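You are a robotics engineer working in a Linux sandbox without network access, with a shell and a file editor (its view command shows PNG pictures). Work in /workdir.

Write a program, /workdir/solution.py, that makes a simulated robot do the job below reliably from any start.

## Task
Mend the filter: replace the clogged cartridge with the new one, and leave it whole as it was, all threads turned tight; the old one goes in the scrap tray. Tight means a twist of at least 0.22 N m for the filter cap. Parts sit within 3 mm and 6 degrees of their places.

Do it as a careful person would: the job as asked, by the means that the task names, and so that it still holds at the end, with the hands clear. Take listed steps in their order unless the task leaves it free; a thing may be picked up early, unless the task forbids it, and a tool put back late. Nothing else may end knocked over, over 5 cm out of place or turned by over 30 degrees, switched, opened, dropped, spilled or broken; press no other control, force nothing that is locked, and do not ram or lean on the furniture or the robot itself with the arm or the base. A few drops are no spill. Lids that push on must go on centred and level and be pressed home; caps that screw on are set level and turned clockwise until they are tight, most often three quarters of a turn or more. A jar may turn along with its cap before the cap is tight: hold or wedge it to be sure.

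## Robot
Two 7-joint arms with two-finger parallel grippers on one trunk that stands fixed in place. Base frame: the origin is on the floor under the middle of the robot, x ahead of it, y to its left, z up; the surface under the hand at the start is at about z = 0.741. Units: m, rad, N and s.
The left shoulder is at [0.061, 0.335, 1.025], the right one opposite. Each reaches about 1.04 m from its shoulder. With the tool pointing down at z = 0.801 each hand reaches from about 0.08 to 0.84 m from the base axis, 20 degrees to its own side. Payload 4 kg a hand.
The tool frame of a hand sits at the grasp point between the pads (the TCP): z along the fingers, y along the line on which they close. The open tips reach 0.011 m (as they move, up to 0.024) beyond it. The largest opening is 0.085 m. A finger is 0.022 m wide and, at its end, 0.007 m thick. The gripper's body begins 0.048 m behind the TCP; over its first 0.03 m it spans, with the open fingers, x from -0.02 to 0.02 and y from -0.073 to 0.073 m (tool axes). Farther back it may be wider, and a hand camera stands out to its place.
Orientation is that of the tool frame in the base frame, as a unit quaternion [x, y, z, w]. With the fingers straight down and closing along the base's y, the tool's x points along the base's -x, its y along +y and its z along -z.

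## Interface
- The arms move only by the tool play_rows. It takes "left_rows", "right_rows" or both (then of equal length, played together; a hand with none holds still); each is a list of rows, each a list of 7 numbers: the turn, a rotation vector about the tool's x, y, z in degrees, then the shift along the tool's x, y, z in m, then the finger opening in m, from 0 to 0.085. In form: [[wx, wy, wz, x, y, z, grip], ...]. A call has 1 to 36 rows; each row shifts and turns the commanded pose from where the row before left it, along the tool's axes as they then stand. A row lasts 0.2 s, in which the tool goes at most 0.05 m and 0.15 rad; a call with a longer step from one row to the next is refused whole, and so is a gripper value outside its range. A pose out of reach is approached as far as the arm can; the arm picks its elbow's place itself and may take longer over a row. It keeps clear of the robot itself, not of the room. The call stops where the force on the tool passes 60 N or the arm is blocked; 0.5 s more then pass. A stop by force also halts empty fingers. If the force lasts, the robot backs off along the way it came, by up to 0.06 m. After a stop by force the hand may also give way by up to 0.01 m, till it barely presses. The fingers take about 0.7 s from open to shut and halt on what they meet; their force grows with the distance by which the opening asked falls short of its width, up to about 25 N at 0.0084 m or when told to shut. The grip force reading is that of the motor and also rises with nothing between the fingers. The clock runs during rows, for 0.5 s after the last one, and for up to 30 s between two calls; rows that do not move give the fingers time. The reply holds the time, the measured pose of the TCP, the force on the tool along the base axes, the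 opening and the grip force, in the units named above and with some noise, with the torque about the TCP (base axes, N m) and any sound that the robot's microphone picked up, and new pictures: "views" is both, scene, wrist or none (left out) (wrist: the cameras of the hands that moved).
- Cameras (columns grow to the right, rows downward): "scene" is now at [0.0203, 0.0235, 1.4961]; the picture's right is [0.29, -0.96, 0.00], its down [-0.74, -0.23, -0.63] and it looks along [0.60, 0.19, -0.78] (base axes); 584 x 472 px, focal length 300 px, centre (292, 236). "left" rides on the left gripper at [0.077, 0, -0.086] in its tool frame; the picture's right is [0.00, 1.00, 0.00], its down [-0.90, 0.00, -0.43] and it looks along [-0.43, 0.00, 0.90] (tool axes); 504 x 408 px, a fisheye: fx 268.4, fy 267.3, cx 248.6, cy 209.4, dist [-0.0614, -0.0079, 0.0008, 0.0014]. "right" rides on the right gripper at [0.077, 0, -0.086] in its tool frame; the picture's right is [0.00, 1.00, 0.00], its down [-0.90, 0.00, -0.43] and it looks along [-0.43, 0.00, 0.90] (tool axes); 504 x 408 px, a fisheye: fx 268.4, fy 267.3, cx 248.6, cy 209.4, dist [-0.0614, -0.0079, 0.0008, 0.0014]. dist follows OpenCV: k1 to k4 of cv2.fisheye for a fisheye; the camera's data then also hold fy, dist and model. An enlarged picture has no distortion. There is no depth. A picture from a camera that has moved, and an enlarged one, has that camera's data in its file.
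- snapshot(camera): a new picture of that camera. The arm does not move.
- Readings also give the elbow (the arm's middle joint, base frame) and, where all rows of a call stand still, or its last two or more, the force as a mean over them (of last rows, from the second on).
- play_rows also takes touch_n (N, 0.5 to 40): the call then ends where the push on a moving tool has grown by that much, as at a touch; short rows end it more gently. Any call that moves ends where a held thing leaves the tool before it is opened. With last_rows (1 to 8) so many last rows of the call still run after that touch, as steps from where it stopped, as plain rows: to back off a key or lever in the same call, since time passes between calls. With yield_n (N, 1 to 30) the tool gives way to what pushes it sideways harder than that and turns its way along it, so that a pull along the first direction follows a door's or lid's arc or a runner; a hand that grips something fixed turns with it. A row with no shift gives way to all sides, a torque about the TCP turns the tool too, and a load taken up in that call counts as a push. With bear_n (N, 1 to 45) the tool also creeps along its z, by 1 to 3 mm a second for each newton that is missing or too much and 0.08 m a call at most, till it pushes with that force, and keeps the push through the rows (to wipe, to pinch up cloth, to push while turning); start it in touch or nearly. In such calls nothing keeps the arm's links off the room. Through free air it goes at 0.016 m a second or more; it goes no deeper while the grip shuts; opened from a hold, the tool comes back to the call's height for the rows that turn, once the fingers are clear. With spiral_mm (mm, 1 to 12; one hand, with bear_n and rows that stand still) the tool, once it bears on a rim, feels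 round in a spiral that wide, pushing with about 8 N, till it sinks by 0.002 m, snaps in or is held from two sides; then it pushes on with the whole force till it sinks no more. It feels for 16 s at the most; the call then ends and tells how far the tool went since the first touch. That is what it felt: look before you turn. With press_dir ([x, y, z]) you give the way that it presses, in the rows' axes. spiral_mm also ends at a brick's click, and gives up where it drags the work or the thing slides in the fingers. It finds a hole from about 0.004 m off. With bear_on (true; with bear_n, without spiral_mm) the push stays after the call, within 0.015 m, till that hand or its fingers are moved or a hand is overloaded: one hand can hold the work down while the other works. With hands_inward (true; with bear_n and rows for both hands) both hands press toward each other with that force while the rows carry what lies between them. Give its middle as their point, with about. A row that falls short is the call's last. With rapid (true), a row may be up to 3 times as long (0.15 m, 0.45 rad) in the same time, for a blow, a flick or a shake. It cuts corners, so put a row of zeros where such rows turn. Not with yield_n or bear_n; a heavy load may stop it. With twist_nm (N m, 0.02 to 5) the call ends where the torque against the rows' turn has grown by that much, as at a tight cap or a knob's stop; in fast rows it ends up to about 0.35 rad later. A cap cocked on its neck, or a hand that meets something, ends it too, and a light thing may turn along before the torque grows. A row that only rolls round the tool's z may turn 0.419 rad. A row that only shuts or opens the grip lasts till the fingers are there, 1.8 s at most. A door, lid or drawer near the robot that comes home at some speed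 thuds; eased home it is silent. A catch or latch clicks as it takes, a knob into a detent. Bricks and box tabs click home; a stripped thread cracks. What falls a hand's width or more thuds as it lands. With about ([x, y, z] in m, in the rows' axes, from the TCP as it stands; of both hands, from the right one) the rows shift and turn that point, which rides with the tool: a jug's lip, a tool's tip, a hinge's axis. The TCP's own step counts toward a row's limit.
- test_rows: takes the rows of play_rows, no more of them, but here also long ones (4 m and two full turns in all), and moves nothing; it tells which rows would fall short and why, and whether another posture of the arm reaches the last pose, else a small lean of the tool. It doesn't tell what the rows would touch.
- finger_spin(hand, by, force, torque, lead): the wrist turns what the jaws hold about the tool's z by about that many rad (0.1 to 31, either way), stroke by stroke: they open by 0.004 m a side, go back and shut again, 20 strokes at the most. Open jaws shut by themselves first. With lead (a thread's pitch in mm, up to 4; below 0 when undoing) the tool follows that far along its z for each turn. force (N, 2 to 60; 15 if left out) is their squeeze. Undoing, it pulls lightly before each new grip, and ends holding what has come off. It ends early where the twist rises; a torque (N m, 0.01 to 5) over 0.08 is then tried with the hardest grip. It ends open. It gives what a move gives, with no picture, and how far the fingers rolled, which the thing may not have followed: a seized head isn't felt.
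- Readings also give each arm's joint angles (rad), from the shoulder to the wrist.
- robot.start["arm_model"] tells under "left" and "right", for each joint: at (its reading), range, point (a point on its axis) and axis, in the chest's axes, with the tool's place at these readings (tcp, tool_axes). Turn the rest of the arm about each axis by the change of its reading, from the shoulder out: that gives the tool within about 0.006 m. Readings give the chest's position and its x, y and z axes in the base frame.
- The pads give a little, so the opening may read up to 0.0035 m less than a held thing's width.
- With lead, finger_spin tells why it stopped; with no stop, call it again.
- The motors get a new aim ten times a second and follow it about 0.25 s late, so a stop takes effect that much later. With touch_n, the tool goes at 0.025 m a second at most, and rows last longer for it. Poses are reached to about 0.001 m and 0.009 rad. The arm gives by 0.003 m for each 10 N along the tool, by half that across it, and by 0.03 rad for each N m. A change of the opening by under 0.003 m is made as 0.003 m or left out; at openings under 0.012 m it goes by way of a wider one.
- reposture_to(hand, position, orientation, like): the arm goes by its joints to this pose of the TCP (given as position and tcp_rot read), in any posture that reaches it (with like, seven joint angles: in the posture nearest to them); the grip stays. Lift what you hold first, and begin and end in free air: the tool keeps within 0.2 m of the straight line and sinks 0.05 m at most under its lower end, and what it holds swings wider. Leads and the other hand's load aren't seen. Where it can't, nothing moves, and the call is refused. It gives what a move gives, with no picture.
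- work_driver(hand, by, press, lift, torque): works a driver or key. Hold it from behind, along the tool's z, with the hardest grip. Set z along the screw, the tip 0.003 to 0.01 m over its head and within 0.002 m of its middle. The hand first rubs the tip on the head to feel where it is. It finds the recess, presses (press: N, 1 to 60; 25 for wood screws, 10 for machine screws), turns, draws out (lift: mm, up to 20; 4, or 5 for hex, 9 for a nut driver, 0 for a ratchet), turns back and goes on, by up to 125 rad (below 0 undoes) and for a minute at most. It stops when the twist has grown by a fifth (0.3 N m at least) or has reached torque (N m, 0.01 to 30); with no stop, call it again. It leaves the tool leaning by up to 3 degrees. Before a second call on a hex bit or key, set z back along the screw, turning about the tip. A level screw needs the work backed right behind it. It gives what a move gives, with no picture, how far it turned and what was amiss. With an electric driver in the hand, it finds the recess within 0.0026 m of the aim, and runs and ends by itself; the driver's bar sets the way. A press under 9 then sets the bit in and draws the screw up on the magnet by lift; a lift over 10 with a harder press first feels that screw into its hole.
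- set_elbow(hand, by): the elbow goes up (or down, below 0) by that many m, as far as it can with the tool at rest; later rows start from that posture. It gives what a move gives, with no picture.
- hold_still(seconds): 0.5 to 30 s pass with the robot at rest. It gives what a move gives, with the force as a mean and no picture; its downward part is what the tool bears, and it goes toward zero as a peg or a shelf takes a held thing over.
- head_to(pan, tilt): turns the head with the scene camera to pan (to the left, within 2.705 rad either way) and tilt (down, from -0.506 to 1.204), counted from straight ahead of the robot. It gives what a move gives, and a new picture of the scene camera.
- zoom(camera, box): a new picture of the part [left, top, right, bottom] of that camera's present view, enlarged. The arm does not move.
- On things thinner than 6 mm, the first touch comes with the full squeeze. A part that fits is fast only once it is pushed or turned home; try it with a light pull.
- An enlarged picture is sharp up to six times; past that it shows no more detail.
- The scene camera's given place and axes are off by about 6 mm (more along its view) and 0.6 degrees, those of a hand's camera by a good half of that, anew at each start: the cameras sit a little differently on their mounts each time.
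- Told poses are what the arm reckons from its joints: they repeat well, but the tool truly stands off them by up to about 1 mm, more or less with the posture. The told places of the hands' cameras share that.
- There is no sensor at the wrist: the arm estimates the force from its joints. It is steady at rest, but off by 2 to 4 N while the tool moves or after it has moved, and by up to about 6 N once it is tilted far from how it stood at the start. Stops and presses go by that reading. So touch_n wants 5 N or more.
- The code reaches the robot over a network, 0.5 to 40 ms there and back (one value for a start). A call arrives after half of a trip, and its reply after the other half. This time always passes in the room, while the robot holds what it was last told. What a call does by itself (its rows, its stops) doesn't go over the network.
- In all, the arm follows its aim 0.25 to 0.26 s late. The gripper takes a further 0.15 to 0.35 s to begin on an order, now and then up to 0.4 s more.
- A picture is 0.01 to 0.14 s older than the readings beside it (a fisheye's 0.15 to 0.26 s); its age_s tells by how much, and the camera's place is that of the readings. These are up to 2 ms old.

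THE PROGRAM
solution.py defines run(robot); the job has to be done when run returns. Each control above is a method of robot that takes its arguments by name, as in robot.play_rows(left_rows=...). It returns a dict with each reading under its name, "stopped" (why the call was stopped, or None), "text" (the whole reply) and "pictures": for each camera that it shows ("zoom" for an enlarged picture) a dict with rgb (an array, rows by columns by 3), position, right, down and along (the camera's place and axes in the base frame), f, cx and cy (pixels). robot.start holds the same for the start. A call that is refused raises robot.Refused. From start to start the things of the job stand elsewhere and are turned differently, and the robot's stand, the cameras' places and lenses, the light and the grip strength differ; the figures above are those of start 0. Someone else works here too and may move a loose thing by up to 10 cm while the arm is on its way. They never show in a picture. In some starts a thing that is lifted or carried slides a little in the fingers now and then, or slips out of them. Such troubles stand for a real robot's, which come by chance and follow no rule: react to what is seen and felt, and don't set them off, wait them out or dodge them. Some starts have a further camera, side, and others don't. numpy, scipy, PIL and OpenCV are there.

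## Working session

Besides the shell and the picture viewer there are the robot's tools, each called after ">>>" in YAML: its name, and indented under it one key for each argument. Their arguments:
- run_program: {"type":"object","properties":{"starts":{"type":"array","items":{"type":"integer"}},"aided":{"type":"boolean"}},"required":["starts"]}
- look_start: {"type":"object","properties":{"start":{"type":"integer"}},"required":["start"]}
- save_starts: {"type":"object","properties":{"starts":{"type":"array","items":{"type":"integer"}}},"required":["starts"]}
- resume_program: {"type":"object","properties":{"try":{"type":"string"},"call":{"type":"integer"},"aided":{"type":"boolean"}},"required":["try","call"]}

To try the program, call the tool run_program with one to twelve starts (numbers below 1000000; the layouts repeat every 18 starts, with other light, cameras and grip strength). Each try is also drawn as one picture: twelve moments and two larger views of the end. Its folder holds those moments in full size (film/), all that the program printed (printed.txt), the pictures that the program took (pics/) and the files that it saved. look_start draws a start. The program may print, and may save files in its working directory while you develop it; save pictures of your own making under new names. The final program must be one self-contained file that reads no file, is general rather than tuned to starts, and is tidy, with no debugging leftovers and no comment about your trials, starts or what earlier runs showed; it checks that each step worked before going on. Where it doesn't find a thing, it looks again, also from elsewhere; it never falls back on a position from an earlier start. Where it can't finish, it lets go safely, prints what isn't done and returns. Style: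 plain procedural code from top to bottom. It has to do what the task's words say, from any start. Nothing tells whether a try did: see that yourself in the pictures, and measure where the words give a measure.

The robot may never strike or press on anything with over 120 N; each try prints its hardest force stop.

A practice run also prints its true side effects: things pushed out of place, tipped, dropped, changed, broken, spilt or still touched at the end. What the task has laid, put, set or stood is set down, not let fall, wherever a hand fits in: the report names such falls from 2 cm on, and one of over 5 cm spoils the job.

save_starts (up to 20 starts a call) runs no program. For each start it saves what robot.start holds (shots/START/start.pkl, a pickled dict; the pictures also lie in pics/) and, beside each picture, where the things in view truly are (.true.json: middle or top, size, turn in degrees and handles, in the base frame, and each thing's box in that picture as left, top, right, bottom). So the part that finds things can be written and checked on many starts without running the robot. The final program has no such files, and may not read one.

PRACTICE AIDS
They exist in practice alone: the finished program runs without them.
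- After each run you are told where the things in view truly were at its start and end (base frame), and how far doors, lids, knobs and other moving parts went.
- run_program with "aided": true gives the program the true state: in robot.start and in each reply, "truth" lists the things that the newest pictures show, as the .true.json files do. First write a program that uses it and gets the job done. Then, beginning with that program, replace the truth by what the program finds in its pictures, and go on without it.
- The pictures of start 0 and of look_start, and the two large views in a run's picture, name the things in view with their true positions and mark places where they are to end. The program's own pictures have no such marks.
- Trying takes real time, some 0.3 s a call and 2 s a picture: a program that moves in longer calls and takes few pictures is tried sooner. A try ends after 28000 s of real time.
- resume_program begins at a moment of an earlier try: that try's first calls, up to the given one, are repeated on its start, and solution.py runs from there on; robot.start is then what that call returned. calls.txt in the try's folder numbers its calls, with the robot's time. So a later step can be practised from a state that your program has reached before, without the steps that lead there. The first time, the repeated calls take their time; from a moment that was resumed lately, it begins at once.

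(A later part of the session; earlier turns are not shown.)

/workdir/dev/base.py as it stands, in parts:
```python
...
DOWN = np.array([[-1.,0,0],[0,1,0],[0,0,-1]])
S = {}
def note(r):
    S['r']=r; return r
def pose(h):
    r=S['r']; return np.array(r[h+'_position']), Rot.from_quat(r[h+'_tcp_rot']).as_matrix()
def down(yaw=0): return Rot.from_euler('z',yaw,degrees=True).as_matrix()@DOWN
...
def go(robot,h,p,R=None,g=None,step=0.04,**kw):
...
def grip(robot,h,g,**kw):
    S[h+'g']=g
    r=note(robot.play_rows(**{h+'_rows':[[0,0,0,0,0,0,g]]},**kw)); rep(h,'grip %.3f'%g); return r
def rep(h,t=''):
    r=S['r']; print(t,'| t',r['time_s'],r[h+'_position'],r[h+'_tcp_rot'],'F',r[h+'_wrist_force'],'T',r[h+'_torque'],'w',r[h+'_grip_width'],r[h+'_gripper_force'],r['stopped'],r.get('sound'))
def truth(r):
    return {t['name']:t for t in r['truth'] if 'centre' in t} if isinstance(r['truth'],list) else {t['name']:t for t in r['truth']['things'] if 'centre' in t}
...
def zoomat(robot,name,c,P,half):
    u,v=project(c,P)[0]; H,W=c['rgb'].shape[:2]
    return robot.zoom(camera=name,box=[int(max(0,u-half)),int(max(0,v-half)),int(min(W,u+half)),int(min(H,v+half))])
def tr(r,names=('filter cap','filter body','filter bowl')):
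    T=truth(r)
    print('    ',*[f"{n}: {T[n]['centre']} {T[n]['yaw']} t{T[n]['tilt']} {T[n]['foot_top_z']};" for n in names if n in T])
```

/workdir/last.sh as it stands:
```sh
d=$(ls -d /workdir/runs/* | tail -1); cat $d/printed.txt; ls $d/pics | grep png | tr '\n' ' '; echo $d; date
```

```bash
bash /workdir/last.sh
```

```text
go [ 0.45 -0.2   1.05] | t 4.5 [0.4496, -0.2006, 1.0499] [-0.569, 0.679, 0.299, 0.355] F [1.5, 1.9, 0.6] T [-0.45, 0.39, 0.17] w 0.0852 0.0 None None
go [ 0.514 -0.045  0.901] | t 5.5 [0.4667, -0.1537, 1.0064] [-0.568, 0.682, 0.295, 0.353] F [1.0, 1.6, 0.7] T [-0.38, 0.32, 0.24] w 0.0852 0.1 None None
go [0.544 0.115 0.951] | t 8.0 [0.5438, 0.1147, 0.9506] [-0.502, 0.865, 0.0, 0.0] F [1.0, 0.8, -1.2] T [-0.37, 0.07, -0.06] w 0.0852 0.0 None None
go [0.544 0.115 0.897] | t 9.1 [0.5442, 0.1155, 0.8971] [-0.498, 0.867, 0.001, 0.0] F [2.2, -1.6, 0.4] T [0.12, 0.4, 0.13] w 0.0751 0.1 None None
grip 0.000 | t 11.0 [0.5442, 0.1154, 0.8975] [-0.498, 0.867, 0.001, 0.0] F [2.7, -2.9, -0.2] T [0.2, 0.36, 0.1] w 0.058 24.7 None None
crack | t 12.4 [0.5442, 0.1154, 0.8975] [-0.509, 0.861, 0.001, 0.0] F [0.3, -0.1, 0.9] T [-0.15, 0.09, 0.07] w 0.058 24.4 None None
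crack | t 13.7 [0.5442, 0.1154, 0.8975] [-0.519, 0.855, 0.001, 0.0] F [0.7, -0.5, 2.2] T [0.04, 0.18, 0.08] w 0.058 25.1 None None
crack | t 15.0 [0.5441, 0.1154, 0.8976] [-0.532, 0.847, 0.0, 0.0] F [-0.1, 0.7, 0.2] T [-0.25, -0.05, 0.11] w 0.058 25.0 None None
crack | t 16.4 [0.5441, 0.1155, 0.8976] [-0.542, 0.84, 0.0, 0.0] F [-0.8, 1.1, 0.6] T [-0.22, -0.09, 0.05] w 0.058 24.7 None None
crack | t 17.7 [0.5441, 0.1155, 0.8976] [-0.552, 0.834, 0.0, 0.0] F [-1.0, 0.3, 2.1] T [-0.13, -0.1, 0.01] w 0.058 24.2 None None
crack | t 19.0 [0.5441, 0.1155, 0.8976] [-0.565, 0.825, 0.0, 0.0] F [2.1, -0.6, 0.6] T [0.02, 0.31, -0.05] w 0.058 24.3 None None
crack | t 20.4 [0.5441, 0.1155, 0.8976] [-0.574, 0.819, 0.0, 0.0] F [1.9, -1.6, 0.2] T [0.06, 0.32, -0.02] w 0.058 24.9 None None
crack | t 21.7 [0.5441, 0.1155, 0.8976] [-0.584, 0.812, 0.0, 0.0] F [2.0, -2.0, 0.7] T [0.14, 0.35, -0.04] w 0.058 24.8 None None
turn | t 24.8 [0.5438, 0.1143, 0.8985] [0.868, 0.497, 0.0, 0.001] F [1.1, -3.2, 1.6] T [-0.14, 0.12, 0.01] w 0.058 24.1 None None
[1.054, 0.991, 1.354, 1.457, -0.97, 1.454, -0.737] [0.245, 0.026, 1.2502]
pull | t 25.9 [0.5438, 0.1143, 0.8985] [0.868, 0.496, 0.001, 0.001] F [2.6, -3.9, -3.9] T [-0.18, 0.08, 0.01] w 0.058 24.1 None None
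[2.61, -3.91, -3.75]
     filter cap: [0.544, 0.115, 0.882] 91.0 t0 [0.869, 0.895]; filter body: [0.544, 0.115, 0.817] -89.0 t0 [0.75, 0.885]; filter bowl: [0.544, 0.115, 0.832] -89.0 t0 [0.79, 0.874];
back | t 29.5 [0.5439, 0.1158, 0.8984] [-0.496, 0.868, 0.001, 0.002] F [-0.5, 0.1, 1.7] T [0.08, 0.02, 0.22] w 0.0721 0.2 None None
[-0.091, 0.878, -1.009, 1.403, 0.752, 1.269, 1.129] [0.3778, 0.367, 1.2982]
grip 0.000 | t 31.1 [0.5441, 0.1152, 0.8985] [-0.499, 0.866, 0.0, 0.001] F [1.7, 1.0, -1.7] T [-0.29, 0.18, 0.21] w 0.058 24.9 None None
turn | t 34.0 [0.5436, 0.1146, 0.8991] [0.866, 0.5, -0.001, 0.002] F [1.0, -1.2, 0.9] T [-0.15, -0.13, -0.02] w 0.058 24.5 None None
[1.052, 0.99, 1.354, 1.459, -0.97, 1.456, -0.74] [0.2449, 0.0271, 1.2499]
pull | t 35.1 [0.5436, 0.1146, 0.8991] [0.866, 0.499, -0.001, 0.002] F [1.9, -2.8, -4.7] T [-0.14, -0.23, -0.07] w 0.058 24.9 None None
[1.71, -2.74, -4.55]
     filter cap: [0.544, 0.115, 0.883] -89.0 t0 [0.87, 0.896]; filter body: [0.544, 0.115, 0.817] -89.0 t0 [0.75, 0.885]; filter bowl: [0.544, 0.115, 0.832] -89.0 t0 [0.79, 0.874];
back | t 38.8 [0.5439, 0.1163, 0.8995] [-0.498, 0.867, 0.002, -0.001] F [2.6, -0.7, 1.0] T [0.1, 0.4, 0.08] w 0.0721 0.1 None None
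[-0.087, 0.876, -1.002, 1.398, 0.744, 1.272, 1.133] [0.3779, 0.3659, 1.2979]
grip 0.000 | t 40.5 [0.5445, 0.1156, 0.8992] [-0.498, 0.867, 0.003, 0.0] F [1.4, -2.5, 0.1] T [0.16, 0.11, 0.11] w 0.058 25.2 None None
turn | t 43.2 [0.5438, 0.1144, 0.9002] [0.867, 0.499, -0.002, 0.004] F [-1.7, 0.4, 0.7] T [-0.23, -0.02, -0.01] w 0.058 24.7 None None
[1.051, 0.986, 1.353, 1.459, -0.97, 1.454, -0.737] [0.2451, 0.0269, 1.2519]
pull | t 44.3 [0.5439, 0.1144, 0.9002] [0.867, 0.498, -0.001, 0.004] F [-1.2, -1.8, -5.4] T [-0.27, -0.04, 0.0] w 0.058 24.7 None None
[-1.23, -1.8, -5.24]
     filter cap: [0.544, 0.115, 0.884] 91.0 t0 [0.871, 0.896]; filter body: [0.544, 0.115, 0.817] -89.0 t0 [0.75, 0.885]; filter bowl: [0.544, 0.115, 0.832] -89.0 t0 [0.79, 0.874];
back | t 48.6 [0.5439, 0.1148, 0.9003] [-0.498, 0.867, 0.0, 0.001] F [0.4, -0.2, -1.0] T [0.13, 0.13, 0.06] w 0.0721 0.0 None None
[-0.087, 0.874, -1.004, 1.4, 0.745, 1.271, 1.127] [0.3771, 0.366, 1.2991]
grip 0.000 | t 50.5 [0.544, 0.1148, 0.9006] [-0.498, 0.867, 0.0, 0.001] F [0.3, -0.2, 1.4] T [0.16, 0.11, 0.06] w 0.058 25.2 None None
turn | t 53.2 [0.5441, 0.115, 0.9014] [0.865, 0.501, 0.001, 0.0] F [3.1, 2.2, -1.6] T [-0.06, 0.21, -0.05] w 0.058 24.9 None None
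[1.054, 0.99, 1.358, 1.452, -0.965, 1.459, -0.75] [0.244, 0.0258, 1.251]
pull | t 54.3 [0.5441, 0.115, 0.9014] [0.865, 0.501, 0.001, 0.0] F [4.3, 1.8, -6.8] T [-0.08, 0.13, -0.03] w 0.058 25.6 None None
[4.29, 1.84, -6.72]
     filter cap: [0.544, 0.115, 0.884] -88.0 t0 [0.872, 0.897]; filter body: [0.544, 0.115, 0.817] -89.0 t0 [0.75, 0.885]; filter bowl: [0.544, 0.115, 0.832] -89.0 t0 [0.79, 0.874];
back | t 58.0 [0.5444, 0.115, 0.9003] [-0.497, 0.868, 0.001, -0.001] F [2.9, -0.8, 0.9] T [-0.02, 0.57, 0.0] w 0.0721 0.0 None None
[-0.087, 0.876, -1.004, 1.396, 0.745, 1.272, 1.133] [0.378, 0.3662, 1.2981]
grip 0.000 | t 59.8 [0.544, 0.115, 0.9014] [-0.498, 0.867, 0.0, 0.001] F [1.5, 1.2, 2.3] T [-0.18, 0.22, 0.02] w 0.058 25.1 None None
turn | t 62.5 [0.5439, 0.1147, 0.9022] [0.866, 0.499, 0.0, 0.001] F [0.6, 3.2, 0.7] T [-0.32, 0.23, -0.04] w 0.058 24.7 None None
[1.052, 0.984, 1.353, 1.45, -0.96, 1.457, -0.749] [0.2439, 0.028, 1.2522]
pull | t 63.7 [0.5439, 0.1147, 0.9023] [0.867, 0.498, 0.0, 0.001] F [2.0, 1.6, -5.6] T [-0.27, 0.22, -0.08] w 0.058 24.6 None None
[2.06, 1.71, -4.9]
     filter cap: [0.544, 0.115, 0.885] 91.0 t0 [0.872, 0.898]; filter body: [0.544, 0.115, 0.817] -89.0 t0 [0.75, 0.885]; filter bowl: [0.544, 0.115, 0.832] -89.0 t0 [0.79, 0.874];
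back | t 67.2 [0.5445, 0.1156, 0.9018] [-0.495, 0.869, 0.0, 0.001] F [1.4, -0.8, -1.0] T [0.12, 0.23, -0.07] w 0.0721 0.1 None None
[-0.091, 0.874, -1.011, 1.4, 0.749, 1.272, 1.134] [0.3769, 0.3671, 1.299]
grip 0.000 | t 69.6 [0.544, 0.1149, 0.9019] [-0.498, 0.867, 0.0, 0.001] F [1.0, -1.2, 1.2] T [0.05, 0.06, -0.04] w 0.058 24.5 None None
turn | t 73.1 [0.5441, 0.1147, 0.9027] [0.867, 0.499, 0.0, 0.001] F [2.1, -2.8, -0.3] T [-0.22, 0.01, 0.15] w 0.058 24.8 None None
[1.054, 0.983, 1.353, 1.452, -0.958, 1.454, -0.747] [0.244, 0.0282, 1.253]
pull | t 74.2 [0.5441, 0.1148, 0.9027] [0.867, 0.498, 0.001, 0.002] F [3.9, -4.6, -4.2] T [-0.23, -0.02, 0.15] w 0.058 24.3 None None
[3.96, -4.61, -4.2]
     filter cap: [0.544, 0.115, 0.886] -89.0 t0 [0.873, 0.899]; filter body: [0.544, 0.115, 0.817] -89.0 t0 [0.75, 0.885]; filter bowl: [0.544, 0.115, 0.832] -89.0 t0 [0.79, 0.874];
back | t 77.9 [0.5443, 0.1167, 0.9022] [-0.496, 0.868, 0.001, -0.002] F [0.9, 1.6, 0.1] T [-0.19, 0.11, 0.06] w 0.0721 0.1 None None
[-0.093, 0.874, -1.009, 1.395, 0.744, 1.279, 1.14] [0.3772, 0.3679, 1.2992]
grip 0.000 | t 79.8 [0.5446, 0.116, 0.9027] [-0.498, 0.867, 0.001, -0.001] F [4.4, -0.9, 0.7] T [0.11, 0.33, 0.08] w 0.058 24.5 None None
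turn | t 82.5 [0.5434, 0.1137, 0.9035] [0.867, 0.499, -0.001, 0.003] F [1.3, -2.2, 2.4] T [-0.17, 0.32, 0.01] w 0.058 24.0 None None
[1.054, 0.983, 1.356, 1.454, -0.963, 1.459, -0.745] [0.2431, 0.0279, 1.2529]
pull | t 83.6 [0.5434, 0.1137, 0.9035] [0.867, 0.499, 0.0, 0.002] F [2.2, -2.8, -3.3] T [-0.2, 0.26, 0.01] w 0.058 24.5 None None
[2.16, -2.8, -3.03]
     filter cap: [0.544, 0.115, 0.887] 92.0 t0 [0.874, 0.899]; filter body: [0.544, 0.115, 0.817] -89.0 t0 [0.75, 0.885]; filter bowl: [0.544, 0.115, 0.832] -89.0 t0 [0.79, 0.874];
back | t 88.0 [0.5436, 0.1151, 0.9029] [-0.498, 0.867, 0.001, 0.0] F [-0.4, 0.0, 0.4] T [-0.04, -0.11, -0.01] w 0.0721 0.0 None None
[-0.091, 0.874, -1.012, 1.395, 0.745, 1.279, 1.131] [0.377, 0.3673, 1.299]
grip 0.000 | t 89.6 [0.5439, 0.1149, 0.9033] [-0.498, 0.867, 0.0, 0.0] F [1.2, -0.6, 0.4] T [0.05, 0.11, -0.07] w 0.058 24.8 None None
turn | t 92.3 [0.5438, 0.1143, 0.9048] [0.868, 0.497, 0.0, 0.0] F [2.1, 0.8, -1.3] T [0.23, 0.43, 0.05] w 0.058 24.6 None None
[1.054, 0.984, 1.36, 1.445, -0.96, 1.466, -0.747] [0.2441, 0.0271, 1.2519]
pull | t 93.4 [0.5434, 0.1146, 0.9073] [0.868, 0.497, 0.0, 0.0] F [0.3, 1.5, -2.7] T [-0.24, 0.11, 0.03] w 0.058 24.9 None None
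[0.57, 1.28, -2.4]
     filter cap: [0.544, 0.115, 0.89] -89.0 t0 [0.877, 0.903]; filter body: [0.544, 0.115, 0.817] -89.0 t0 [0.75, 0.885]; filter bowl: [0.544, 0.115, 0.832] -89.0 t0 [0.79, 0.874];
lift | t 95.8 [0.5437, 0.1151, 0.9321] [0.868, 0.497, 0.0, 0.0] F [1.1, -0.5, -1.6] T [0.04, 0.23, -0.06] w 0.058 25.1 None None
     filter cap: [0.544, 0.115, 0.915] -89.0 t0 [0.902, 0.928]; filter body: [0.544, 0.115, 0.817] -89.0 t0 [0.75, 0.885]; filter bowl: [0.544, 0.115, 0.832] -89.0 t0 [0.79, 0.874];
000_left.png 000_right.png 000_scene.png 008_right.png 009_zoom.png 022_zoom.png 029_zoom.png 035_zoom.png 042_zoom.png 048_zoom.png 055_zoom.png 061_zoom.png 068_zoom.png 070_zoom.png /workdir/runs/004_start0
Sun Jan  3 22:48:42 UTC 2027
```

```bash
cd /workdir; cat > dev/e4.py <<'E'
def run(robot):
    note(robot.start)
    T=truth(robot.start)
    cap=np.array(T['filter cap']['centre']); new=np.array(T['new cartridge']['centre'])
    h='left'
    go(robot,'right',cap+[-0.08,-0.2,0.1])
    go(robot,h,cap+[0,0,0.07],down(60))
    go(robot,h,cap+[0,0,0.016],step=0.02,g=0.075)
    r=grip(robot,h,0.0)
    r=note(robot.play_rows(left_rows=[[0,0,-20,0,0,0,0]]+[[0]*7]*3)); rep(h,'undo')
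    for j in range(50):
        r=note(robot.play_rows(left_rows=[[0,0,2,0,0,0,0]]+[[0]*7]*3))
        R=pose(h)[1]
        print(j,'cmd',80-2*(j+1),'yaw %.2f'%np.degrees(np.arctan2(-R[1,0],-R[0,0])),r['left_torque'],r['left_mean force'],r['left_position'],r['left_grip_width'],r['stopped'],[l for l in r['text'].split('\n') if not l.startswith(('left','right','chest','head','time'))])
        if j%4==3: tr(robot.snapshot(camera='right'))
E
cat dev/base.py dev/e4.py > solution.py
```

```text
(no output)
```

>>> run_program:
  starts: [0]
  aided: true

```text
start 0: the program ran to its end; ended at 75 s after 67 calls; force stops 0; side effects: filter cap is still touched; picture: runs/005_start0/film.png
truly, at the start (base frame, m): new cartridge middle [0.57, 0.248, 0.788], turned -20.0 degrees; filter bowl middle [0.544, 0.115, 0.832], turned -89.0 degrees; filter cap middle [0.544, 0.115, 0.881], turned -89.0 degrees; clogged cartridge middle [0.544, 0.115, 0.828], turned -89.0 degrees; scrap tray top [0.536, -0.043, 0.754], turned -89.0 degrees; scrap tray middle [0.536, -0.043, 0.765], turned -89.0 degrees; filter body middle [0.544, 0.115, 0.817], turned -89.0 degrees; filter work board middle [0.604, 0.116, 0.745], turned -89.0 degrees
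truly, at the end (base frame, m): new cartridge middle [0.57, 0.248, 0.788], turned -20.0 degrees; filter bowl middle [0.543, 0.116, 0.832], turned -92.0 degrees; filter cap middle [0.543, 0.116, 0.881], turned -108.0 degrees; clogged cartridge middle [0.543, 0.116, 0.828], turned -92.0 degrees; scrap tray top [0.536, -0.043, 0.754], turned -89.0 degrees; filter body middle [0.543, 0.116, 0.817], turned -92.0 degrees; filter work board middle [0.604, 0.116, 0.745], turned -89.0 degrees; scrap tray middle [0.536, -0.043, 0.765], turned -89.0 degrees; filter leaflet middle [0.773, 0.118, 0.882], turned -89.0 degrees; green coupling middle [0.599, 0.433, 0.758], turned -124.0 degrees; orange coupling middle [0.693, 0.434, 0.758], turned -119.0 degrees; blue coupling middle [0.645, 0.494, 0.758], turned -91.0 degrees
09, 0.37, 0.59] [3.49, -1.37, -0.43] [0.5452, 0.1153, 0.8977] 0.058 None []
33 cmd 12 yaw 12.74 [-0.06, 0.25, 0.63] [3.82, -0.84, -0.2] [0.5455, 0.1152, 0.8977] 0.058 None []
34 cmd 10 yaw 11.02 [-0.2, 0.5, 0.57] [4.26, -2.87, -0.96] [0.5445, 0.1151, 0.8979] 0.0576 None []
35 cmd 8 yaw 8.95 [-0.09, 0.39, 0.21] [2.27, -1.13, 0.17] [0.5449, 0.1151, 0.8979] 0.0576 None []
     filter cap: [0.544, 0.115, 0.881] -105.0 t0 [0.869, 0.894]; filter body: [0.544, 0.115, 0.817] -90.0 t0 [0.75, 0.885]; filter bowl: [0.544, 0.115, 0.832] -90.0 t0 [0.79, 0.874];
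36 cmd 6 yaw 6.65 [-0.14, 0.26, 0.5] [2.35, -2.37, 1.04] [0.5453, 0.1152, 0.8976] 0.0576 None []
37 cmd 4 yaw 4.70 [0.03, -0.04, 0.36] [1.08, -3.25, 1.28] [0.5458, 0.1153, 0.8976] 0.0576 None []
38 cmd 2 yaw 2.75 [-0.12, 0.46, 0.33] [4.18, -1.74, 0.18] [0.5454, 0.1152, 0.8977] 0.0576 None []
39 cmd 0 yaw 0.46 [0.02, 0.25, 0.13] [2.65, -3.51, 0.15] [0.5458, 0.1152, 0.8978] 0.0571 None []
     filter cap: [0.544, 0.115, 0.881] -105.0 t0 [0.869, 0.894]; filter body: [0.544, 0.115, 0.817] -90.0 t0 [0.75, 0.885]; filter bowl: [0.544, 0.115, 0.832] -90.0 t0 [0.79, 0.874];
40 cmd -2 yaw -1.15 [-0.09, 0.11, 0.69] [1.46, -2.77, 0.51] [0.5455, 0.1152, 0.8978] 0.0571 None []
41 cmd -4 yaw -2.86 [0.14, 0.36, 0.83] [3.13, -2.77, -0.08] [0.5455, 0.1153, 0.8977] 0.0568 None []
42 cmd -6 yaw -4.47 [-0.02, 0.27, 0.81] [2.35, -2.17, -1.28] [0.5452, 0.1155, 0.8977] 0.0568 None []
43 cmd -8 yaw -6.77 [-0.01, 0.21, 0.93] [2.81, -0.99, -0.69] [0.5458, 0.1153, 0.8976] 0.0571 None []
     filter cap: [0.543, 0.115, 0.881] -107.0 t0 [0.869, 0.894]; filter body: [0.543, 0.115, 0.817] -91.0 t0 [0.75, 0.885]; filter bowl: [0.543, 0.115, 0.832] -91.0 t0 [0.79, 0.874];
44 cmd -10 yaw -8.72 [0.08, 0.15, 0.67] [2.95, -3.65, 0.41] [0.5449, 0.1154, 0.8976] 0.0571 None []
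45 cmd -12 yaw -10.78 [-0.29, 0.32, 0.71] [1.41, -0.19, 1.68] [0.5443, 0.1153, 0.8975] 0.0576 None []
46 cmd -14 yaw -12.74 [-0.47, 0.44, 0.74] [2.32, 0.28, 2.03] [0.5444, 0.1152, 0.8975] 0.0576 None []
47 cmd -16 yaw -14.82 [-0.17, 0.46, 0.69] [2.99, -0.01, 0.61] [0.5445, 0.1151, 0.8975] 0.058 None []
     filter cap: [0.543, 0.115, 0.881] -108.0 t0 [0.869, 0.894]; filter body: [0.543, 0.115, 0.817] -92.0 t0 [0.75, 0.885]; filter bowl: [0.543, 0.115, 0.832] -92.0 t0 [0.79, 0.874];
48 cmd -18 yaw -17.13 [-0.24, 0.48, 0.7] [2.98, -2.4, -1.51] [0.5441, 0.1152, 0.8975] 0.058 None []
49 cmd -20 yaw -19.23 [-0.4, 0.46, 0.67] [2.49, -2.42, 1.82] [0.5448, 0.1149, 0.8975] 0.058 None []
```

```bash
bash /workdir/last.sh
```

```text
go [ 0.464 -0.085  0.981] | t 1.3 [0.4635, -0.085, 0.9811] [-0.001, 1.0, 0.0, 0.0] F [-0.9, -0.1, -1.8] T [-0.18, -0.18, -0.08] w 0.0852 0.0 None None
go [0.544 0.115 0.951] | t 3.6 [0.5434, 0.1147, 0.9511] [-0.501, 0.866, 0.001, -0.001] F [0.4, -1.5, 1.4] T [0.19, 0.03, 0.09] w 0.0852 0.1 None None
go [0.544 0.115 0.897] | t 4.8 [0.5451, 0.1156, 0.8967] [-0.501, 0.866, 0.0, 0.0] F [2.9, -1.1, 0.2] T [0.12, 0.36, 0.1] w 0.0751 0.1 None None
grip 0.000 | t 6.6 [0.5446, 0.1158, 0.898] [-0.501, 0.866, 0.0, 0.0] F [0.7, -0.6, 2.4] T [0.16, 0.0, 0.01] w 0.058 24.5 None None
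undo | t 7.9 [0.5442, 0.116, 0.898] [-0.642, 0.767, -0.002, -0.002] F [1.0, 1.7, 3.8] T [-0.14, 0.16, -0.01] w 0.058 25.1 None None
0 cmd 78 yaw 78.07 [-0.12, 0.48, 0.06] [2.91, 1.02, 3.4] [0.5442, 0.116, 0.898] 0.058 None []
1 cmd 76 yaw 75.78 [0.03, 0.49, 0.04] [2.4, -0.33, 4.21] [0.5443, 0.116, 0.898] 0.058 None []
2 cmd 74 yaw 73.83 [0.05, 0.64, 0.05] [2.69, -0.4, 1.96] [0.5443, 0.1159, 0.898] 0.058 None []
3 cmd 72 yaw 72.02 [0.16, 0.19, 0.09] [0.87, -1.63, 1.23] [0.5443, 0.1159, 0.898] 0.058 None []
     filter cap: [0.544, 0.115, 0.881] -77.0 t0 [0.869, 0.894]; filter body: [0.544, 0.115, 0.817] -89.0 t0 [0.75, 0.885]; filter bowl: [0.544, 0.115, 0.832] -89.0 t0 [0.79, 0.874];
4 cmd 70 yaw 69.89 [0.05, 0.43, 0.02] [2.45, 0.24, 2.6] [0.5444, 0.1159, 0.898] 0.058 None []
5 cmd 68 yaw 67.83 [0.01, 0.31, 0.01] [1.68, 0.56, 2.93] [0.5444, 0.1159, 0.898] 0.058 None []
6 cmd 66 yaw 66.08 [0.16, 0.33, -0.01] [1.97, -0.53, 2.43] [0.5444, 0.1159, 0.898] 0.058 None []
7 cmd 64 yaw 63.91 [0.07, 0.49, 0.08] [2.51, -0.39, 3.67] [0.5445, 0.1158, 0.8979] 0.058 None []
     filter cap: [0.544, 0.115, 0.881] -85.0 t0 [0.869, 0.894]; filter body: [0.544, 0.115, 0.817] -89.0 t0 [0.75, 0.885]; filter bowl: [0.544, 0.115, 0.832] -89.0 t0 [0.79, 0.874];
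8 cmd 62 yaw 62.26 [0.07, 0.45, 0.02] [1.58, -0.66, 1.95] [0.5445, 0.1158, 0.8979] 0.058 None []
9 cmd 60 yaw 60.00 [-0.14, 0.3, 0.09] [0.16, 0.59, 2.73] [0.5446, 0.1158, 0.8979] 0.058 None []
10 cmd 58 yaw 58.15 [-0.16, 0.2, 0.14] [0.79, 1.07, 3.45] [0.5446, 0.1158, 0.8979] 0.058 None []
11 cmd 56 yaw 56.31 [-0.03, 0.49, 0.21] [2.36, 0.15, 2.72] [0.5446, 0.1157, 0.8979] 0.058 None []
     filter cap: [0.544, 0.115, 0.881] -93.0 t0 [0.869, 0.894]; filter body: [0.544, 0.115, 0.817] -89.0 t0 [0.75, 0.885]; filter bowl: [0.544, 0.115, 0.832] -89.0 t0 [0.79, 0.874];
12 cmd 54 yaw 54.26 [0.04, -0.05, 0.19] [-0.32, -1.31, 3.73] [0.5446, 0.1157, 0.8979] 0.058 None []
13 cmd 52 yaw 52.72 [-0.17, 0.39, 0.27] [1.59, -0.23, 1.9] [0.5447, 0.1157, 0.8979] 0.058 None []
14 cmd 50 yaw 50.82 [-0.25, 0.29, 0.39] [2.06, 0.18, 2.15] [0.5447, 0.1157, 0.8979] 0.058 None []
15 cmd 48 yaw 48.67 [-0.18, 0.35, 0.53] [2.37, -0.04, 3.32] [0.5448, 0.1158, 0.8978] 0.058 None []
     filter cap: [0.544, 0.115, 0.881] -99.0 t0 [0.869, 0.894]; filter body: [0.544, 0.115, 0.817] -89.0 t0 [0.75, 0.885]; filter bowl: [0.544, 0.115, 0.832] -89.0 t0 [0.79, 0.874];
16 cmd 46 yaw 46.67 [-0.28, 0.16, 0.53] [2.06, -0.18, 0.86] [0.545, 0.1159, 0.8977] 0.0576 None []
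17 cmd 44 yaw 44.77 [-0.33, 0.07, 0.44] [1.29, -0.16, 0.71] [0.5445, 0.1154, 0.8977] 0.0576 None []
18 cmd 42 yaw 43.07 [-0.21, 0.35, 0.63] [1.72, -0.71, -0.8] [0.5446, 0.1154, 0.8977] 0.0576 None []
19 cmd 40 yaw 40.86 [0.0, 0.7, 0.76] [3.42, 0.36, 1.62] [0.545, 0.1157, 0.8977] 0.0576 None []
     filter cap: [0.544, 0.115, 0.881] -101.0 t0 [0.869, 0.894]; filter body: [0.544, 0.115, 0.817] -89.0 t0 [0.75, 0.885]; filter bowl: [0.544, 0.115, 0.832] -89.0 t0 [0.79, 0.874];
20 cmd 38 yaw 39.01 [-0.1, 0.42, 0.73] [2.07, 0.26, 1.1] [0.545, 0.1157, 0.8977] 0.0576 None []
21 cmd 36 yaw 37.09 [0.12, 0.17, 0.68] [1.91, -0.52, 0.24] [0.545, 0.1157, 0.8977] 0.0576 None []
22 cmd 34 yaw 35.17 [-0.09, 0.1, 0.78] [2.94, 0.43, -0.94] [0.5448, 0.1154, 0.8977] 0.0576 None []
23 cmd 32 yaw 33.35 [0.04, 0.15, 0.91] [2.52, -2.45, -0.11] [0.5448, 0.1154, 0.8977] 0.0576 None []
     filter cap: [0.544, 0.115, 0.881] -103.0 t0 [0.869, 0.894]; filter body: [0.544, 0.115, 0.817] -90.0 t0 [0.75, 0.885]; filter bowl: [0.544, 0.115, 0.832] -90.0 t0 [0.79, 0.874];
24 cmd 30 yaw 31.21 [-0.05, 0.22, 0.61] [1.83, -1.37, -0.8] [0.5451, 0.1156, 0.8977] 0.0576 None []
25 cmd 28 yaw 29.32 [0.02, 0.19, 0.58] [1.35, -1.24, 1.04] [0.5446, 0.1153, 0.8978] 0.0576 None []
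26 cmd 26 yaw 27.41 [-0.45, -0.1, 0.78] [-0.09, 0.59, 0.19] [0.5448, 0.1154, 0.8978] 0.0576 None []
27 cmd 24 yaw 25.29 [-0.3, 0.36, 0.83] [1.66, 1.21, 0.15] [0.5448, 0.1154, 0.8978] 0.0576 None []
     filter cap: [0.544, 0.115, 0.881] -104.0 t0 [0.869, 0.894]; filter body: [0.544, 0.115, 0.817] -90.0 t0 [0.75, 0.885]; filter bowl: [0.544, 0.115, 0.832] -90.0 t0 [0.79, 0.874];
28 cmd 22 yaw 23.07 [-0.35, 0.08, 0.98] [2.72, 1.11, 0.94] [0.5457, 0.1155, 0.8978] 0.0576 None []
29 cmd 20 yaw 20.98 [-0.42, 0.16, 0.73] [2.81, 1.79, -0.83] [0.5448, 0.1153, 0.8977] 0.0576 None []
30 cmd 18 yaw 18.76 [-0.37, 0.08, 0.71] [0.31, 0.55, -0.57] [0.5447, 0.1152, 0.8977] 0.058 None []
31 cmd 16 yaw 16.91 [-0.3, 0.28, 0.54] [2.08, 0.72, -0.02] [0.5452, 0.1153, 0.8977] 0.058 None []
     filter cap: [0.544, 0.115, 0.881] -104.0 t0 [0.869, 0.894]; filter body: [0.544, 0.115, 0.817] -90.0 t0 [0.75, 0.885]; filter bowl: [0.544, 0.115, 0.832] -90.0 t0 [0.79, 0.874];
32 cmd 14 yaw 15.06 [-0.09, 0.37, 0.59] [3.49, -1.37, -0.43] [0.5452, 0.1153, 0.8977] 0.058 None []
33 cmd 12 yaw 12.74 [-0.06, 0.25, 0.63] [3.82, -0.84, -0.2] [0.5455, 0.1152, 0.8977] 0.058 None []
34 cmd 10 yaw 11.02 [-0.2, 0.5, 0.57] [4.26, -2.87, -0.96] [0.5445, 0.1151, 0.8979] 0.0576 None []
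35 cmd 8 yaw 8.95 [-0.09, 0.39, 0.21] [2.27, -1.13, 0.17] [0.5449, 0.1151, 0.8979] 0.0576 None []
     filter cap: [0.544, 0.115, 0.881] -105.0 t0 [0.869, 0.894]; filter body: [0.544, 0.115, 0.817] -90.0 t0 [0.75, 0.885]; filter bowl: [0.544, 0.115, 0.832] -90.0 t0 [0.79, 0.874];
36 cmd 6 yaw 6.65 [-0.14, 0.26, 0.5] [2.35, -2.37, 1.04] [0.5453, 0.1152, 0.8976] 0.0576 None []
37 cmd 4 yaw 4.70 [0.03, -0.04, 0.36] [1.08, -3.25, 1.28] [0.5458, 0.1153, 0.8976] 0.0576 None []
38 cmd 2 yaw 2.75 [-0.12, 0.46, 0.33] [4.18, -1.74, 0.18] [0.5454, 0.1152, 0.8977] 0.0576 None []
39 cmd 0 yaw 0.46 [0.02, 0.25, 0.13] [2.65, -3.51, 0.15] [0.5458, 0.1152, 0.8978] 0.0571 None []
     filter cap: [0.544, 0.115, 0.881] -105.0 t0 [0.869, 0.894]; filter body: [0.544, 0.115, 0.817] -90.0 t0 [0.75, 0.885]; filter bowl: [0.544, 0.115, 0.832] -90.0 t0 [0.79, 0.874];
40 cmd -2 yaw -1.15 [-0.09, 0.11, 0.69] [1.46, -2.77, 0.51] [0.5455, 0.1152, 0.8978] 0.0571 None []
41 cmd -4 yaw -2.86 [0.14, 0.36, 0.83] [3.13, -2.77, -0.08] [0.5455, 0.1153, 0.8977] 0.0568 None []
42 cmd -6 yaw -4.47 [-0.02, 0.27, 0.81] [2.35, -2.17, -1.28] [0.5452, 0.1155, 0.8977] 0.0568 None []
43 cmd -8 yaw -6.77 [-0.01, 0.21, 0.93] [2.81, -0.99, -0.69] [0.5458, 0.1153, 0.8976] 0.0571 None []
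     filter cap: [0.543, 0.115, 0.881] -107.0 t0 [0.869, 0.894]; filter body: [0.543, 0.115, 0.817] -91.0 t0 [0.75, 0.885]; filter bowl: [0.543, 0.115, 0.832] -91.0 t0 [0.79, 0.874];
44 cmd -10 yaw -8.72 [0.08, 0.15, 0.67] [2.95, -3.65, 0.41] [0.5449, 0.1154, 0.8976] 0.0571 None []
45 cmd -12 yaw -10.78 [-0.29, 0.32, 0.71] [1.41, -0.19, 1.68] [0.5443, 0.1153, 0.8975] 0.0576 None []
46 cmd -14 yaw -12.74 [-0.47, 0.44, 0.74] [2.32, 0.28, 2.03] [0.5444, 0.1152, 0.8975] 0.0576 None []
47 cmd -16 yaw -14.82 [-0.17, 0.46, 0.69] [2.99, -0.01, 0.61] [0.5445, 0.1151, 0.8975] 0.058 None []
     filter cap: [0.543, 0.115, 0.881] -108.0 t0 [0.869, 0.894]; filter body: [0.543, 0.115, 0.817] -92.0 t0 [0.75, 0.885]; filter bowl: [0.543, 0.115, 0.832] -92.0 t0 [0.79, 0.874];
48 cmd -18 yaw -17.13 [-0.24, 0.48, 0.7] [2.98, -2.4, -1.51] [0.5441, 0.1152, 0.8975] 0.058 None []
49 cmd -20 yaw -19.23 [-0.4, 0.46, 0.67] [2.49, -2.42, 1.82] [0.5448, 0.1149, 0.8975] 0.058 None []
000_left.png 000_right.png 000_scene.png 012_right.png 018_right.png 024_right.png 030_right.png 036_right.png 042_right.png 048_right.png 054_right.png 060_right.png 066_right.png 072_right.png 078_right.png /workdir/runs/005_start0
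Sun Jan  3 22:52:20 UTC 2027
```

```bash
cd /workdir; cat > dev/e5.py <<'E'
def extra(r): 
    x=[l for l in r['text'].split('\n') if not l.startswith(('left','right','chest','head','time'))]
    if x: print('   >>',x)
def tilted(yaw,t): return Rot.from_euler('z',yaw,degrees=True).as_matrix()@Rot.from_euler('y',-t,degrees=True).as_matrix()@DOWN
class Lost(Exception): pass
def mv(robot,h,p,R=None,**kw):
    r=go(robot,h,p,R,**kw); extra(r)
    if r['stopped'] and 'touch' not in str(r['stopped']): raise Lost()
    if 'truth' in r and kw.get('views'): tr(r,NAMES)
    return r
NAMES=('filter cap','filter bowl','clogged cartridge','new cartridge','scrap tray','filter body')
def run(robot):
    try: job(robot)
    except Lost:
        h='left'
        r=note(robot.hold_still(seconds=2)); extra(r)
        p=pose(h)[0]
        r=go(robot,h,[p[0]-0.03,p[1],1.0],g=0.085,views='both'); tr(r,NAMES)
        r=go(robot,h,[0.35,0.4,1.05],views='scene'); tr(r,NAMES)
        zoomat(robot,'scene',r['pictures']['scene'],S['F'],90)
def job(robot):
    note(robot.start)
    T=truth(robot.start)
    B=T['new cartridge']['foot_top_z'][0]
    F=np.array([*T['filter cap']['centre'][:2],B]); S['F']=F
    Z=lambda z: np.array([0,0,z])
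    h='left'
    def at(r,n): return np.array([*truth(r)[n]['centre'][:2],B])
    go(robot,'right',[0.35,-0.45,1.08])
    r=mv(robot,h,F+Z(0.19),down(0),views='wrist'); F=at(r,'filter cap')
    r=mv(robot,h,F+Z(0.175),down(20),views='wrist'); F=at(r,'filter cap')
    mv(robot,h,F+Z(0.147),step=0.02,g=0.075)
    for k in range(12):
        r=note(robot.play_rows(left_rows=[[0]*7]+[[0,0,-22.5,0,0,-0.0015/16,0]]*8,views='wrist' if k==0 else 'none')); extra(r)
        z0=r['left_position'][2]
        r=note(robot.play_rows(left_rows=[[0,0,0,0,0,-0.003,0]]+[[0]*7]*2)); rep(h,'pull'); extra(r)
        if r['left_position'][2]-z0>0.0015 and k>4: break
        r=note(robot.play_rows(left_rows=[[0,0,0,0,0,0.003,0],[0,0,0,0,0,0,0.072]]+[[0,0,22.5,0,0,0,0.072]]*8)); extra(r)
    mv(robot,h,F+Z(0.178),down(200),g=0,step=0.01,views='wrist')
    Pc=F+[-0.13,-0.08,0]; Pb=F+[-0.13,0.03,0]
    mv(robot,h,Pc+Z(0.178),down(110))
    mv(robot,h,Pc+Z(0.045),down(10),views='wrist')
    mv(robot,h,Pc+Z(0.02),touch_n=6,step=0.002)
    grip(robot,h,0.08)
    mv(robot,h,Pc+Z(0.08),views='wrist')
    mv(robot,h,Pc+Z(0.2))
    R=tilted(-10,15)
    r=mv(robot,h,F+Z(0.18),R,views='wrist',g=0.085)
    zoomat(robot,h,r['pictures'][h],F+Z(0.11),90)
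    mv(robot,h,F+Z(0.11),step=0.02)
    grip(robot,h,0,views='wrist')
    mv(robot,h,F+Z(0.22),step=0.015,views='wrist')
    mv(robot,h,Pb+Z(0.22),views='wrist')
    r=mv(robot,h,Pb+Z(0.085),views='wrist')
    mv(robot,h,Pb+Z(0.06),touch_n=6,step=0.002)
    grip(robot,h,0.08)
    r=mv(robot,h,Pb+Z(0.13),views='wrist')
    zoomat(robot,h,r['pictures'][h],Pb+Z(0.05),90)
    mv(robot,h,Pb+Z(0.2))
    r=mv(robot,h,F+Z(0.18),R,views='wrist')
    zoomat(robot,h,r['pictures'][h],F+Z(0.1),90)
    mv(robot,h,F+Z(0.105),step=0.02,g=0.065)
    grip(robot,h,0,views='wrist')
    r=mv(robot,h,F+Z(0.215),step=0.015,views='wrist')
    Tr=np.array([*[t for t in r['truth'] if t['name']=='scrap tray'][0].get('top',[0,0])[:2],B])
    if Tr[0]==0: Tr=at(r,'scrap tray')
    mv(robot,h,Tr+Z(0.17),tilted(-35,15))
    mv(robot,h,Tr+Z(0.085),views='wrist')
    mv(robot,h,Tr+Z(0.06),touch_n=6,step=0.002)
    grip(robot,h,0.065)
    mv(robot,h,Tr+Z(0.17),views='wrist')
    r=mv(robot,h,F+Z(0.2),R,views='both',g=0.085)
    zoomat(robot,h,r['pictures'][h],F+Z(0.1),80)
    N=at(r,'new cartridge')
    r=mv(robot,h,N+Z(0.2),R,views='both'); N=at(r,'new cartridge')
    zoomat(robot,'scene',r['pictures']['scene'],F,90)
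    r=mv(robot,h,N+Z(0.115),R,views='wrist'); N=at(r,'new cartridge')
    mv(robot,h,N+Z(0.115),R)
    mv(robot,h,N+Z(0.065),step=0.02,g=0.065)
    grip(robot,h,0,views='wrist')
    mv(robot,h,N+Z(0.215))
    r=mv(robot,h,F+Z(0.215),views='wrist')
    mv(robot,h,F+Z(0.21))
    mv(robot,h,F+Z(0.095),touch_n=6,step=0.004,views='wrist')
    grip(robot,h,0.065)
    mv(robot,h,F+Z(0.18),views='wrist',g=0.085)
    r=mv(robot,h,Pb+Z(0.18),views='wrist'); Pb=at(r,'filter bowl')
    mv(robot,h,Pb+Z(0.13))
    mv(robot,h,Pb+Z(0.07),step=0.02)
    grip(robot,h,0)
    mv(robot,h,Pb+Z(0.22))
    mv(robot,h,F+Z(0.22),views='wrist')
    mv(robot,h,F+Z(0.10),touch_n=6,step=0.004,views='wrist')
    grip(robot,h,0.08)
    mv(robot,h,F+Z(0.18),views='wrist')
    r=mv(robot,h,Pc+Z(0.18),down(10),views='wrist'); Pc=at(r,'filter cap')
    mv(robot,h,Pc+Z(0.07))
    mv(robot,h,Pc+Z(0.028),step=0.02)
    grip(robot,h,0)
    mv(robot,h,Pc+Z(0.178),down(110))
    mv(robot,h,F+Z(0.178),down(200),views='wrist')
    mv(robot,h,F+Z(0.14),touch_n=6,step=0.002,views='wrist')
    for k in range(12):
        r=note(robot.play_rows(left_rows=[[0]*7]+[[0,0,10,0,0,0.0015/36,0]]*18,twist_nm=0.3,views='wrist' if k<2 else 'none')); rep(h,'screw'); extra(r)
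        if k<2: tr(r)
        if r['stopped']: break
        r=note(robot.play_rows(left_rows=[[0,0,0,0,0,0,0.072]]+[[0,0,-22.5,0,0,0,0.072]]*8)); extra(r)
    grip(robot,h,0.08)
    go(robot,h,F+Z(0.18),pose(h)[1],views='wrist')
E
cat dev/base.py dev/e5.py > solution.py
```

```text
(no output)
```

>>> run_program:
  starts: [0]
  aided: true

```text
start 0: the program ran to its end; ended at 90 s after 35 calls; force stops 0; side effects: none; picture: runs/006_start0/film.png
truly, at the start (base frame, m): new cartridge middle [0.57, 0.248, 0.788], turned -20.0 degrees; filter bowl middle [0.544, 0.115, 0.832], turned -89.0 degrees; filter cap middle [0.544, 0.115, 0.881], turned -89.0 degrees; clogged cartridge middle [0.544, 0.115, 0.828], turned -89.0 degrees; scrap tray top [0.536, -0.043, 0.754], turned -89.0 degrees; scrap tray middle [0.536, -0.043, 0.765], turned -89.0 degrees; filter body middle [0.544, 0.115, 0.817], turned -89.0 degrees; filter work board middle [0.604, 0.116, 0.745], turned -89.0 degrees
truly, at the end (base frame, m): new cartridge middle [0.57, 0.248, 0.788], turned -20.0 degrees; filter bowl middle [0.543, 0.115, 0.832], turned -90.0 degrees; filter cap middle [0.408, 0.034, 0.762], turned 84.0 degrees; clogged cartridge middle [0.543, 0.115, 0.828], turned -90.0 degrees; scrap tray top [0.536, -0.043, 0.754], turned -89.0 degrees; green coupling middle [0.599, 0.433, 0.758], turned -124.0 degrees; blue coupling middle [0.645, 0.494, 0.758], turned -91.0 degrees; filter body middle [0.543, 0.115, 0.817], turned -90.0 degrees
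576 24.8 None None
     filter cap: [0.545, 0.116, 0.911] -87.0 t0 [0.898, 0.924]; filter bowl: [0.543, 0.115, 0.832] -90.0 t0 [0.79, 0.874]; clogged cartridge: [0.543, 0.115, 0.828] -90.0 t0 [0.79, 0.866]; new cartridge: [0.57, 0.248, 0.788] -20.0 t0 [0.75, 0.826]; scrap tray: [0.536, -0.043, 0.765] -89.0 t0 [0.75, 0.78]; filter body: [0.543, 0.115, 0.817] -90.0 t0 [0.75, 0.885];
go [0.414 0.035 0.928] | t 76.1 [0.413, 0.0347, 0.9287] [0.819, -0.574, 0.002, 0.0] F [1.6, -0.9, 0.6] T [0.09, 0.29, -0.03] w 0.0576 24.4 None None
go [0.414 0.035 0.795] | t 79.4 [0.4146, 0.0354, 0.7937] [-0.086, 0.996, 0.001, -0.002] F [-0.4, -0.9, 1.5] T [0.17, 0.01, 0.0] w 0.0576 24.6 None None
     filter cap: [0.414, 0.035, 0.778] 83.0 t0 [0.765, 0.791]; filter bowl: [0.543, 0.115, 0.832] -90.0 t0 [0.79, 0.874]; clogged cartridge: [0.543, 0.115, 0.828] -90.0 t0 [0.79, 0.866]; new cartridge: [0.57, 0.248, 0.788] -20.0 t0 [0.75, 0.826]; scrap tray: [0.536, -0.043, 0.765] -89.0 t0 [0.75, 0.78]; filter body: [0.543, 0.115, 0.817] -90.0 t0 [0.75, 0.885];
go [0.414 0.035 0.77 ] | t 82.2 [0.4138, 0.036, 0.7785] [-0.087, 0.996, 0.001, -0.003] F [-0.6, 0.5, 0.2] T [-0.09, -0.05, 0.05] w 0.0576 24.8 stopped in row 11 (left hand): the force on the tool changed by as much as was asked; the commanded pose now lies on the row's line, as far along as the tool got None
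   >> ["stopped in row 11 (left hand): the force on the tool changed by as much as was asked; the commanded pose now lies on the row's line, as far along as the tool got"]
go [0.3839 0.0358 1.    ] | t 86.6 [0.3824, 0.0362, 1.0004] [-0.087, 0.996, 0.0, 0.003] F [1.4, -0.3, -1.8] T [0.08, 0.11, -0.09] w 0.0852 0.0 None None
     filter cap: [0.408, 0.034, 0.762] 84.0 t0 [0.75, 0.775]; filter bowl: [0.543, 0.115, 0.832] -90.0 t0 [0.79, 0.874]; clogged cartridge: [0.543, 0.115, 0.828] -90.0 t0 [0.79, 0.866]; new cartridge: [0.57, 0.248, 0.788] -20.0 t0 [0.75, 0.826]; scrap tray: [0.536, -0.043, 0.765] -89.0 t0 [0.75, 0.78]; filter body: [0.543, 0.115, 0.817] -90.0 t0 [0.75, 0.885];
go [0.35 0.4  1.05] | t 90.1 [0.3492, 0.3998, 1.0485] [-0.087, 0.996, -0.001, 0.001] F [2.4, 0.7, 1.3] T [-0.32, 0.27, 0.02] w 0.0852 0.1 None None
     filter cap: [0.408, 0.034, 0.762] 84.0 t0 [0.75, 0.775]; filter bowl: [0.543, 0.115, 0.832] -90.0 t0 [0.79, 0.874]; clogged cartridge: [0.543, 0.115, 0.828] -90.0 t0 [0.79, 0.866]; new cartridge: [0.57, 0.248, 0.788] -20.0 t0 [0.75, 0.826]; filter body: [0.543, 0.115, 0.817] -90.0 t0 [0.75, 0.885];
```

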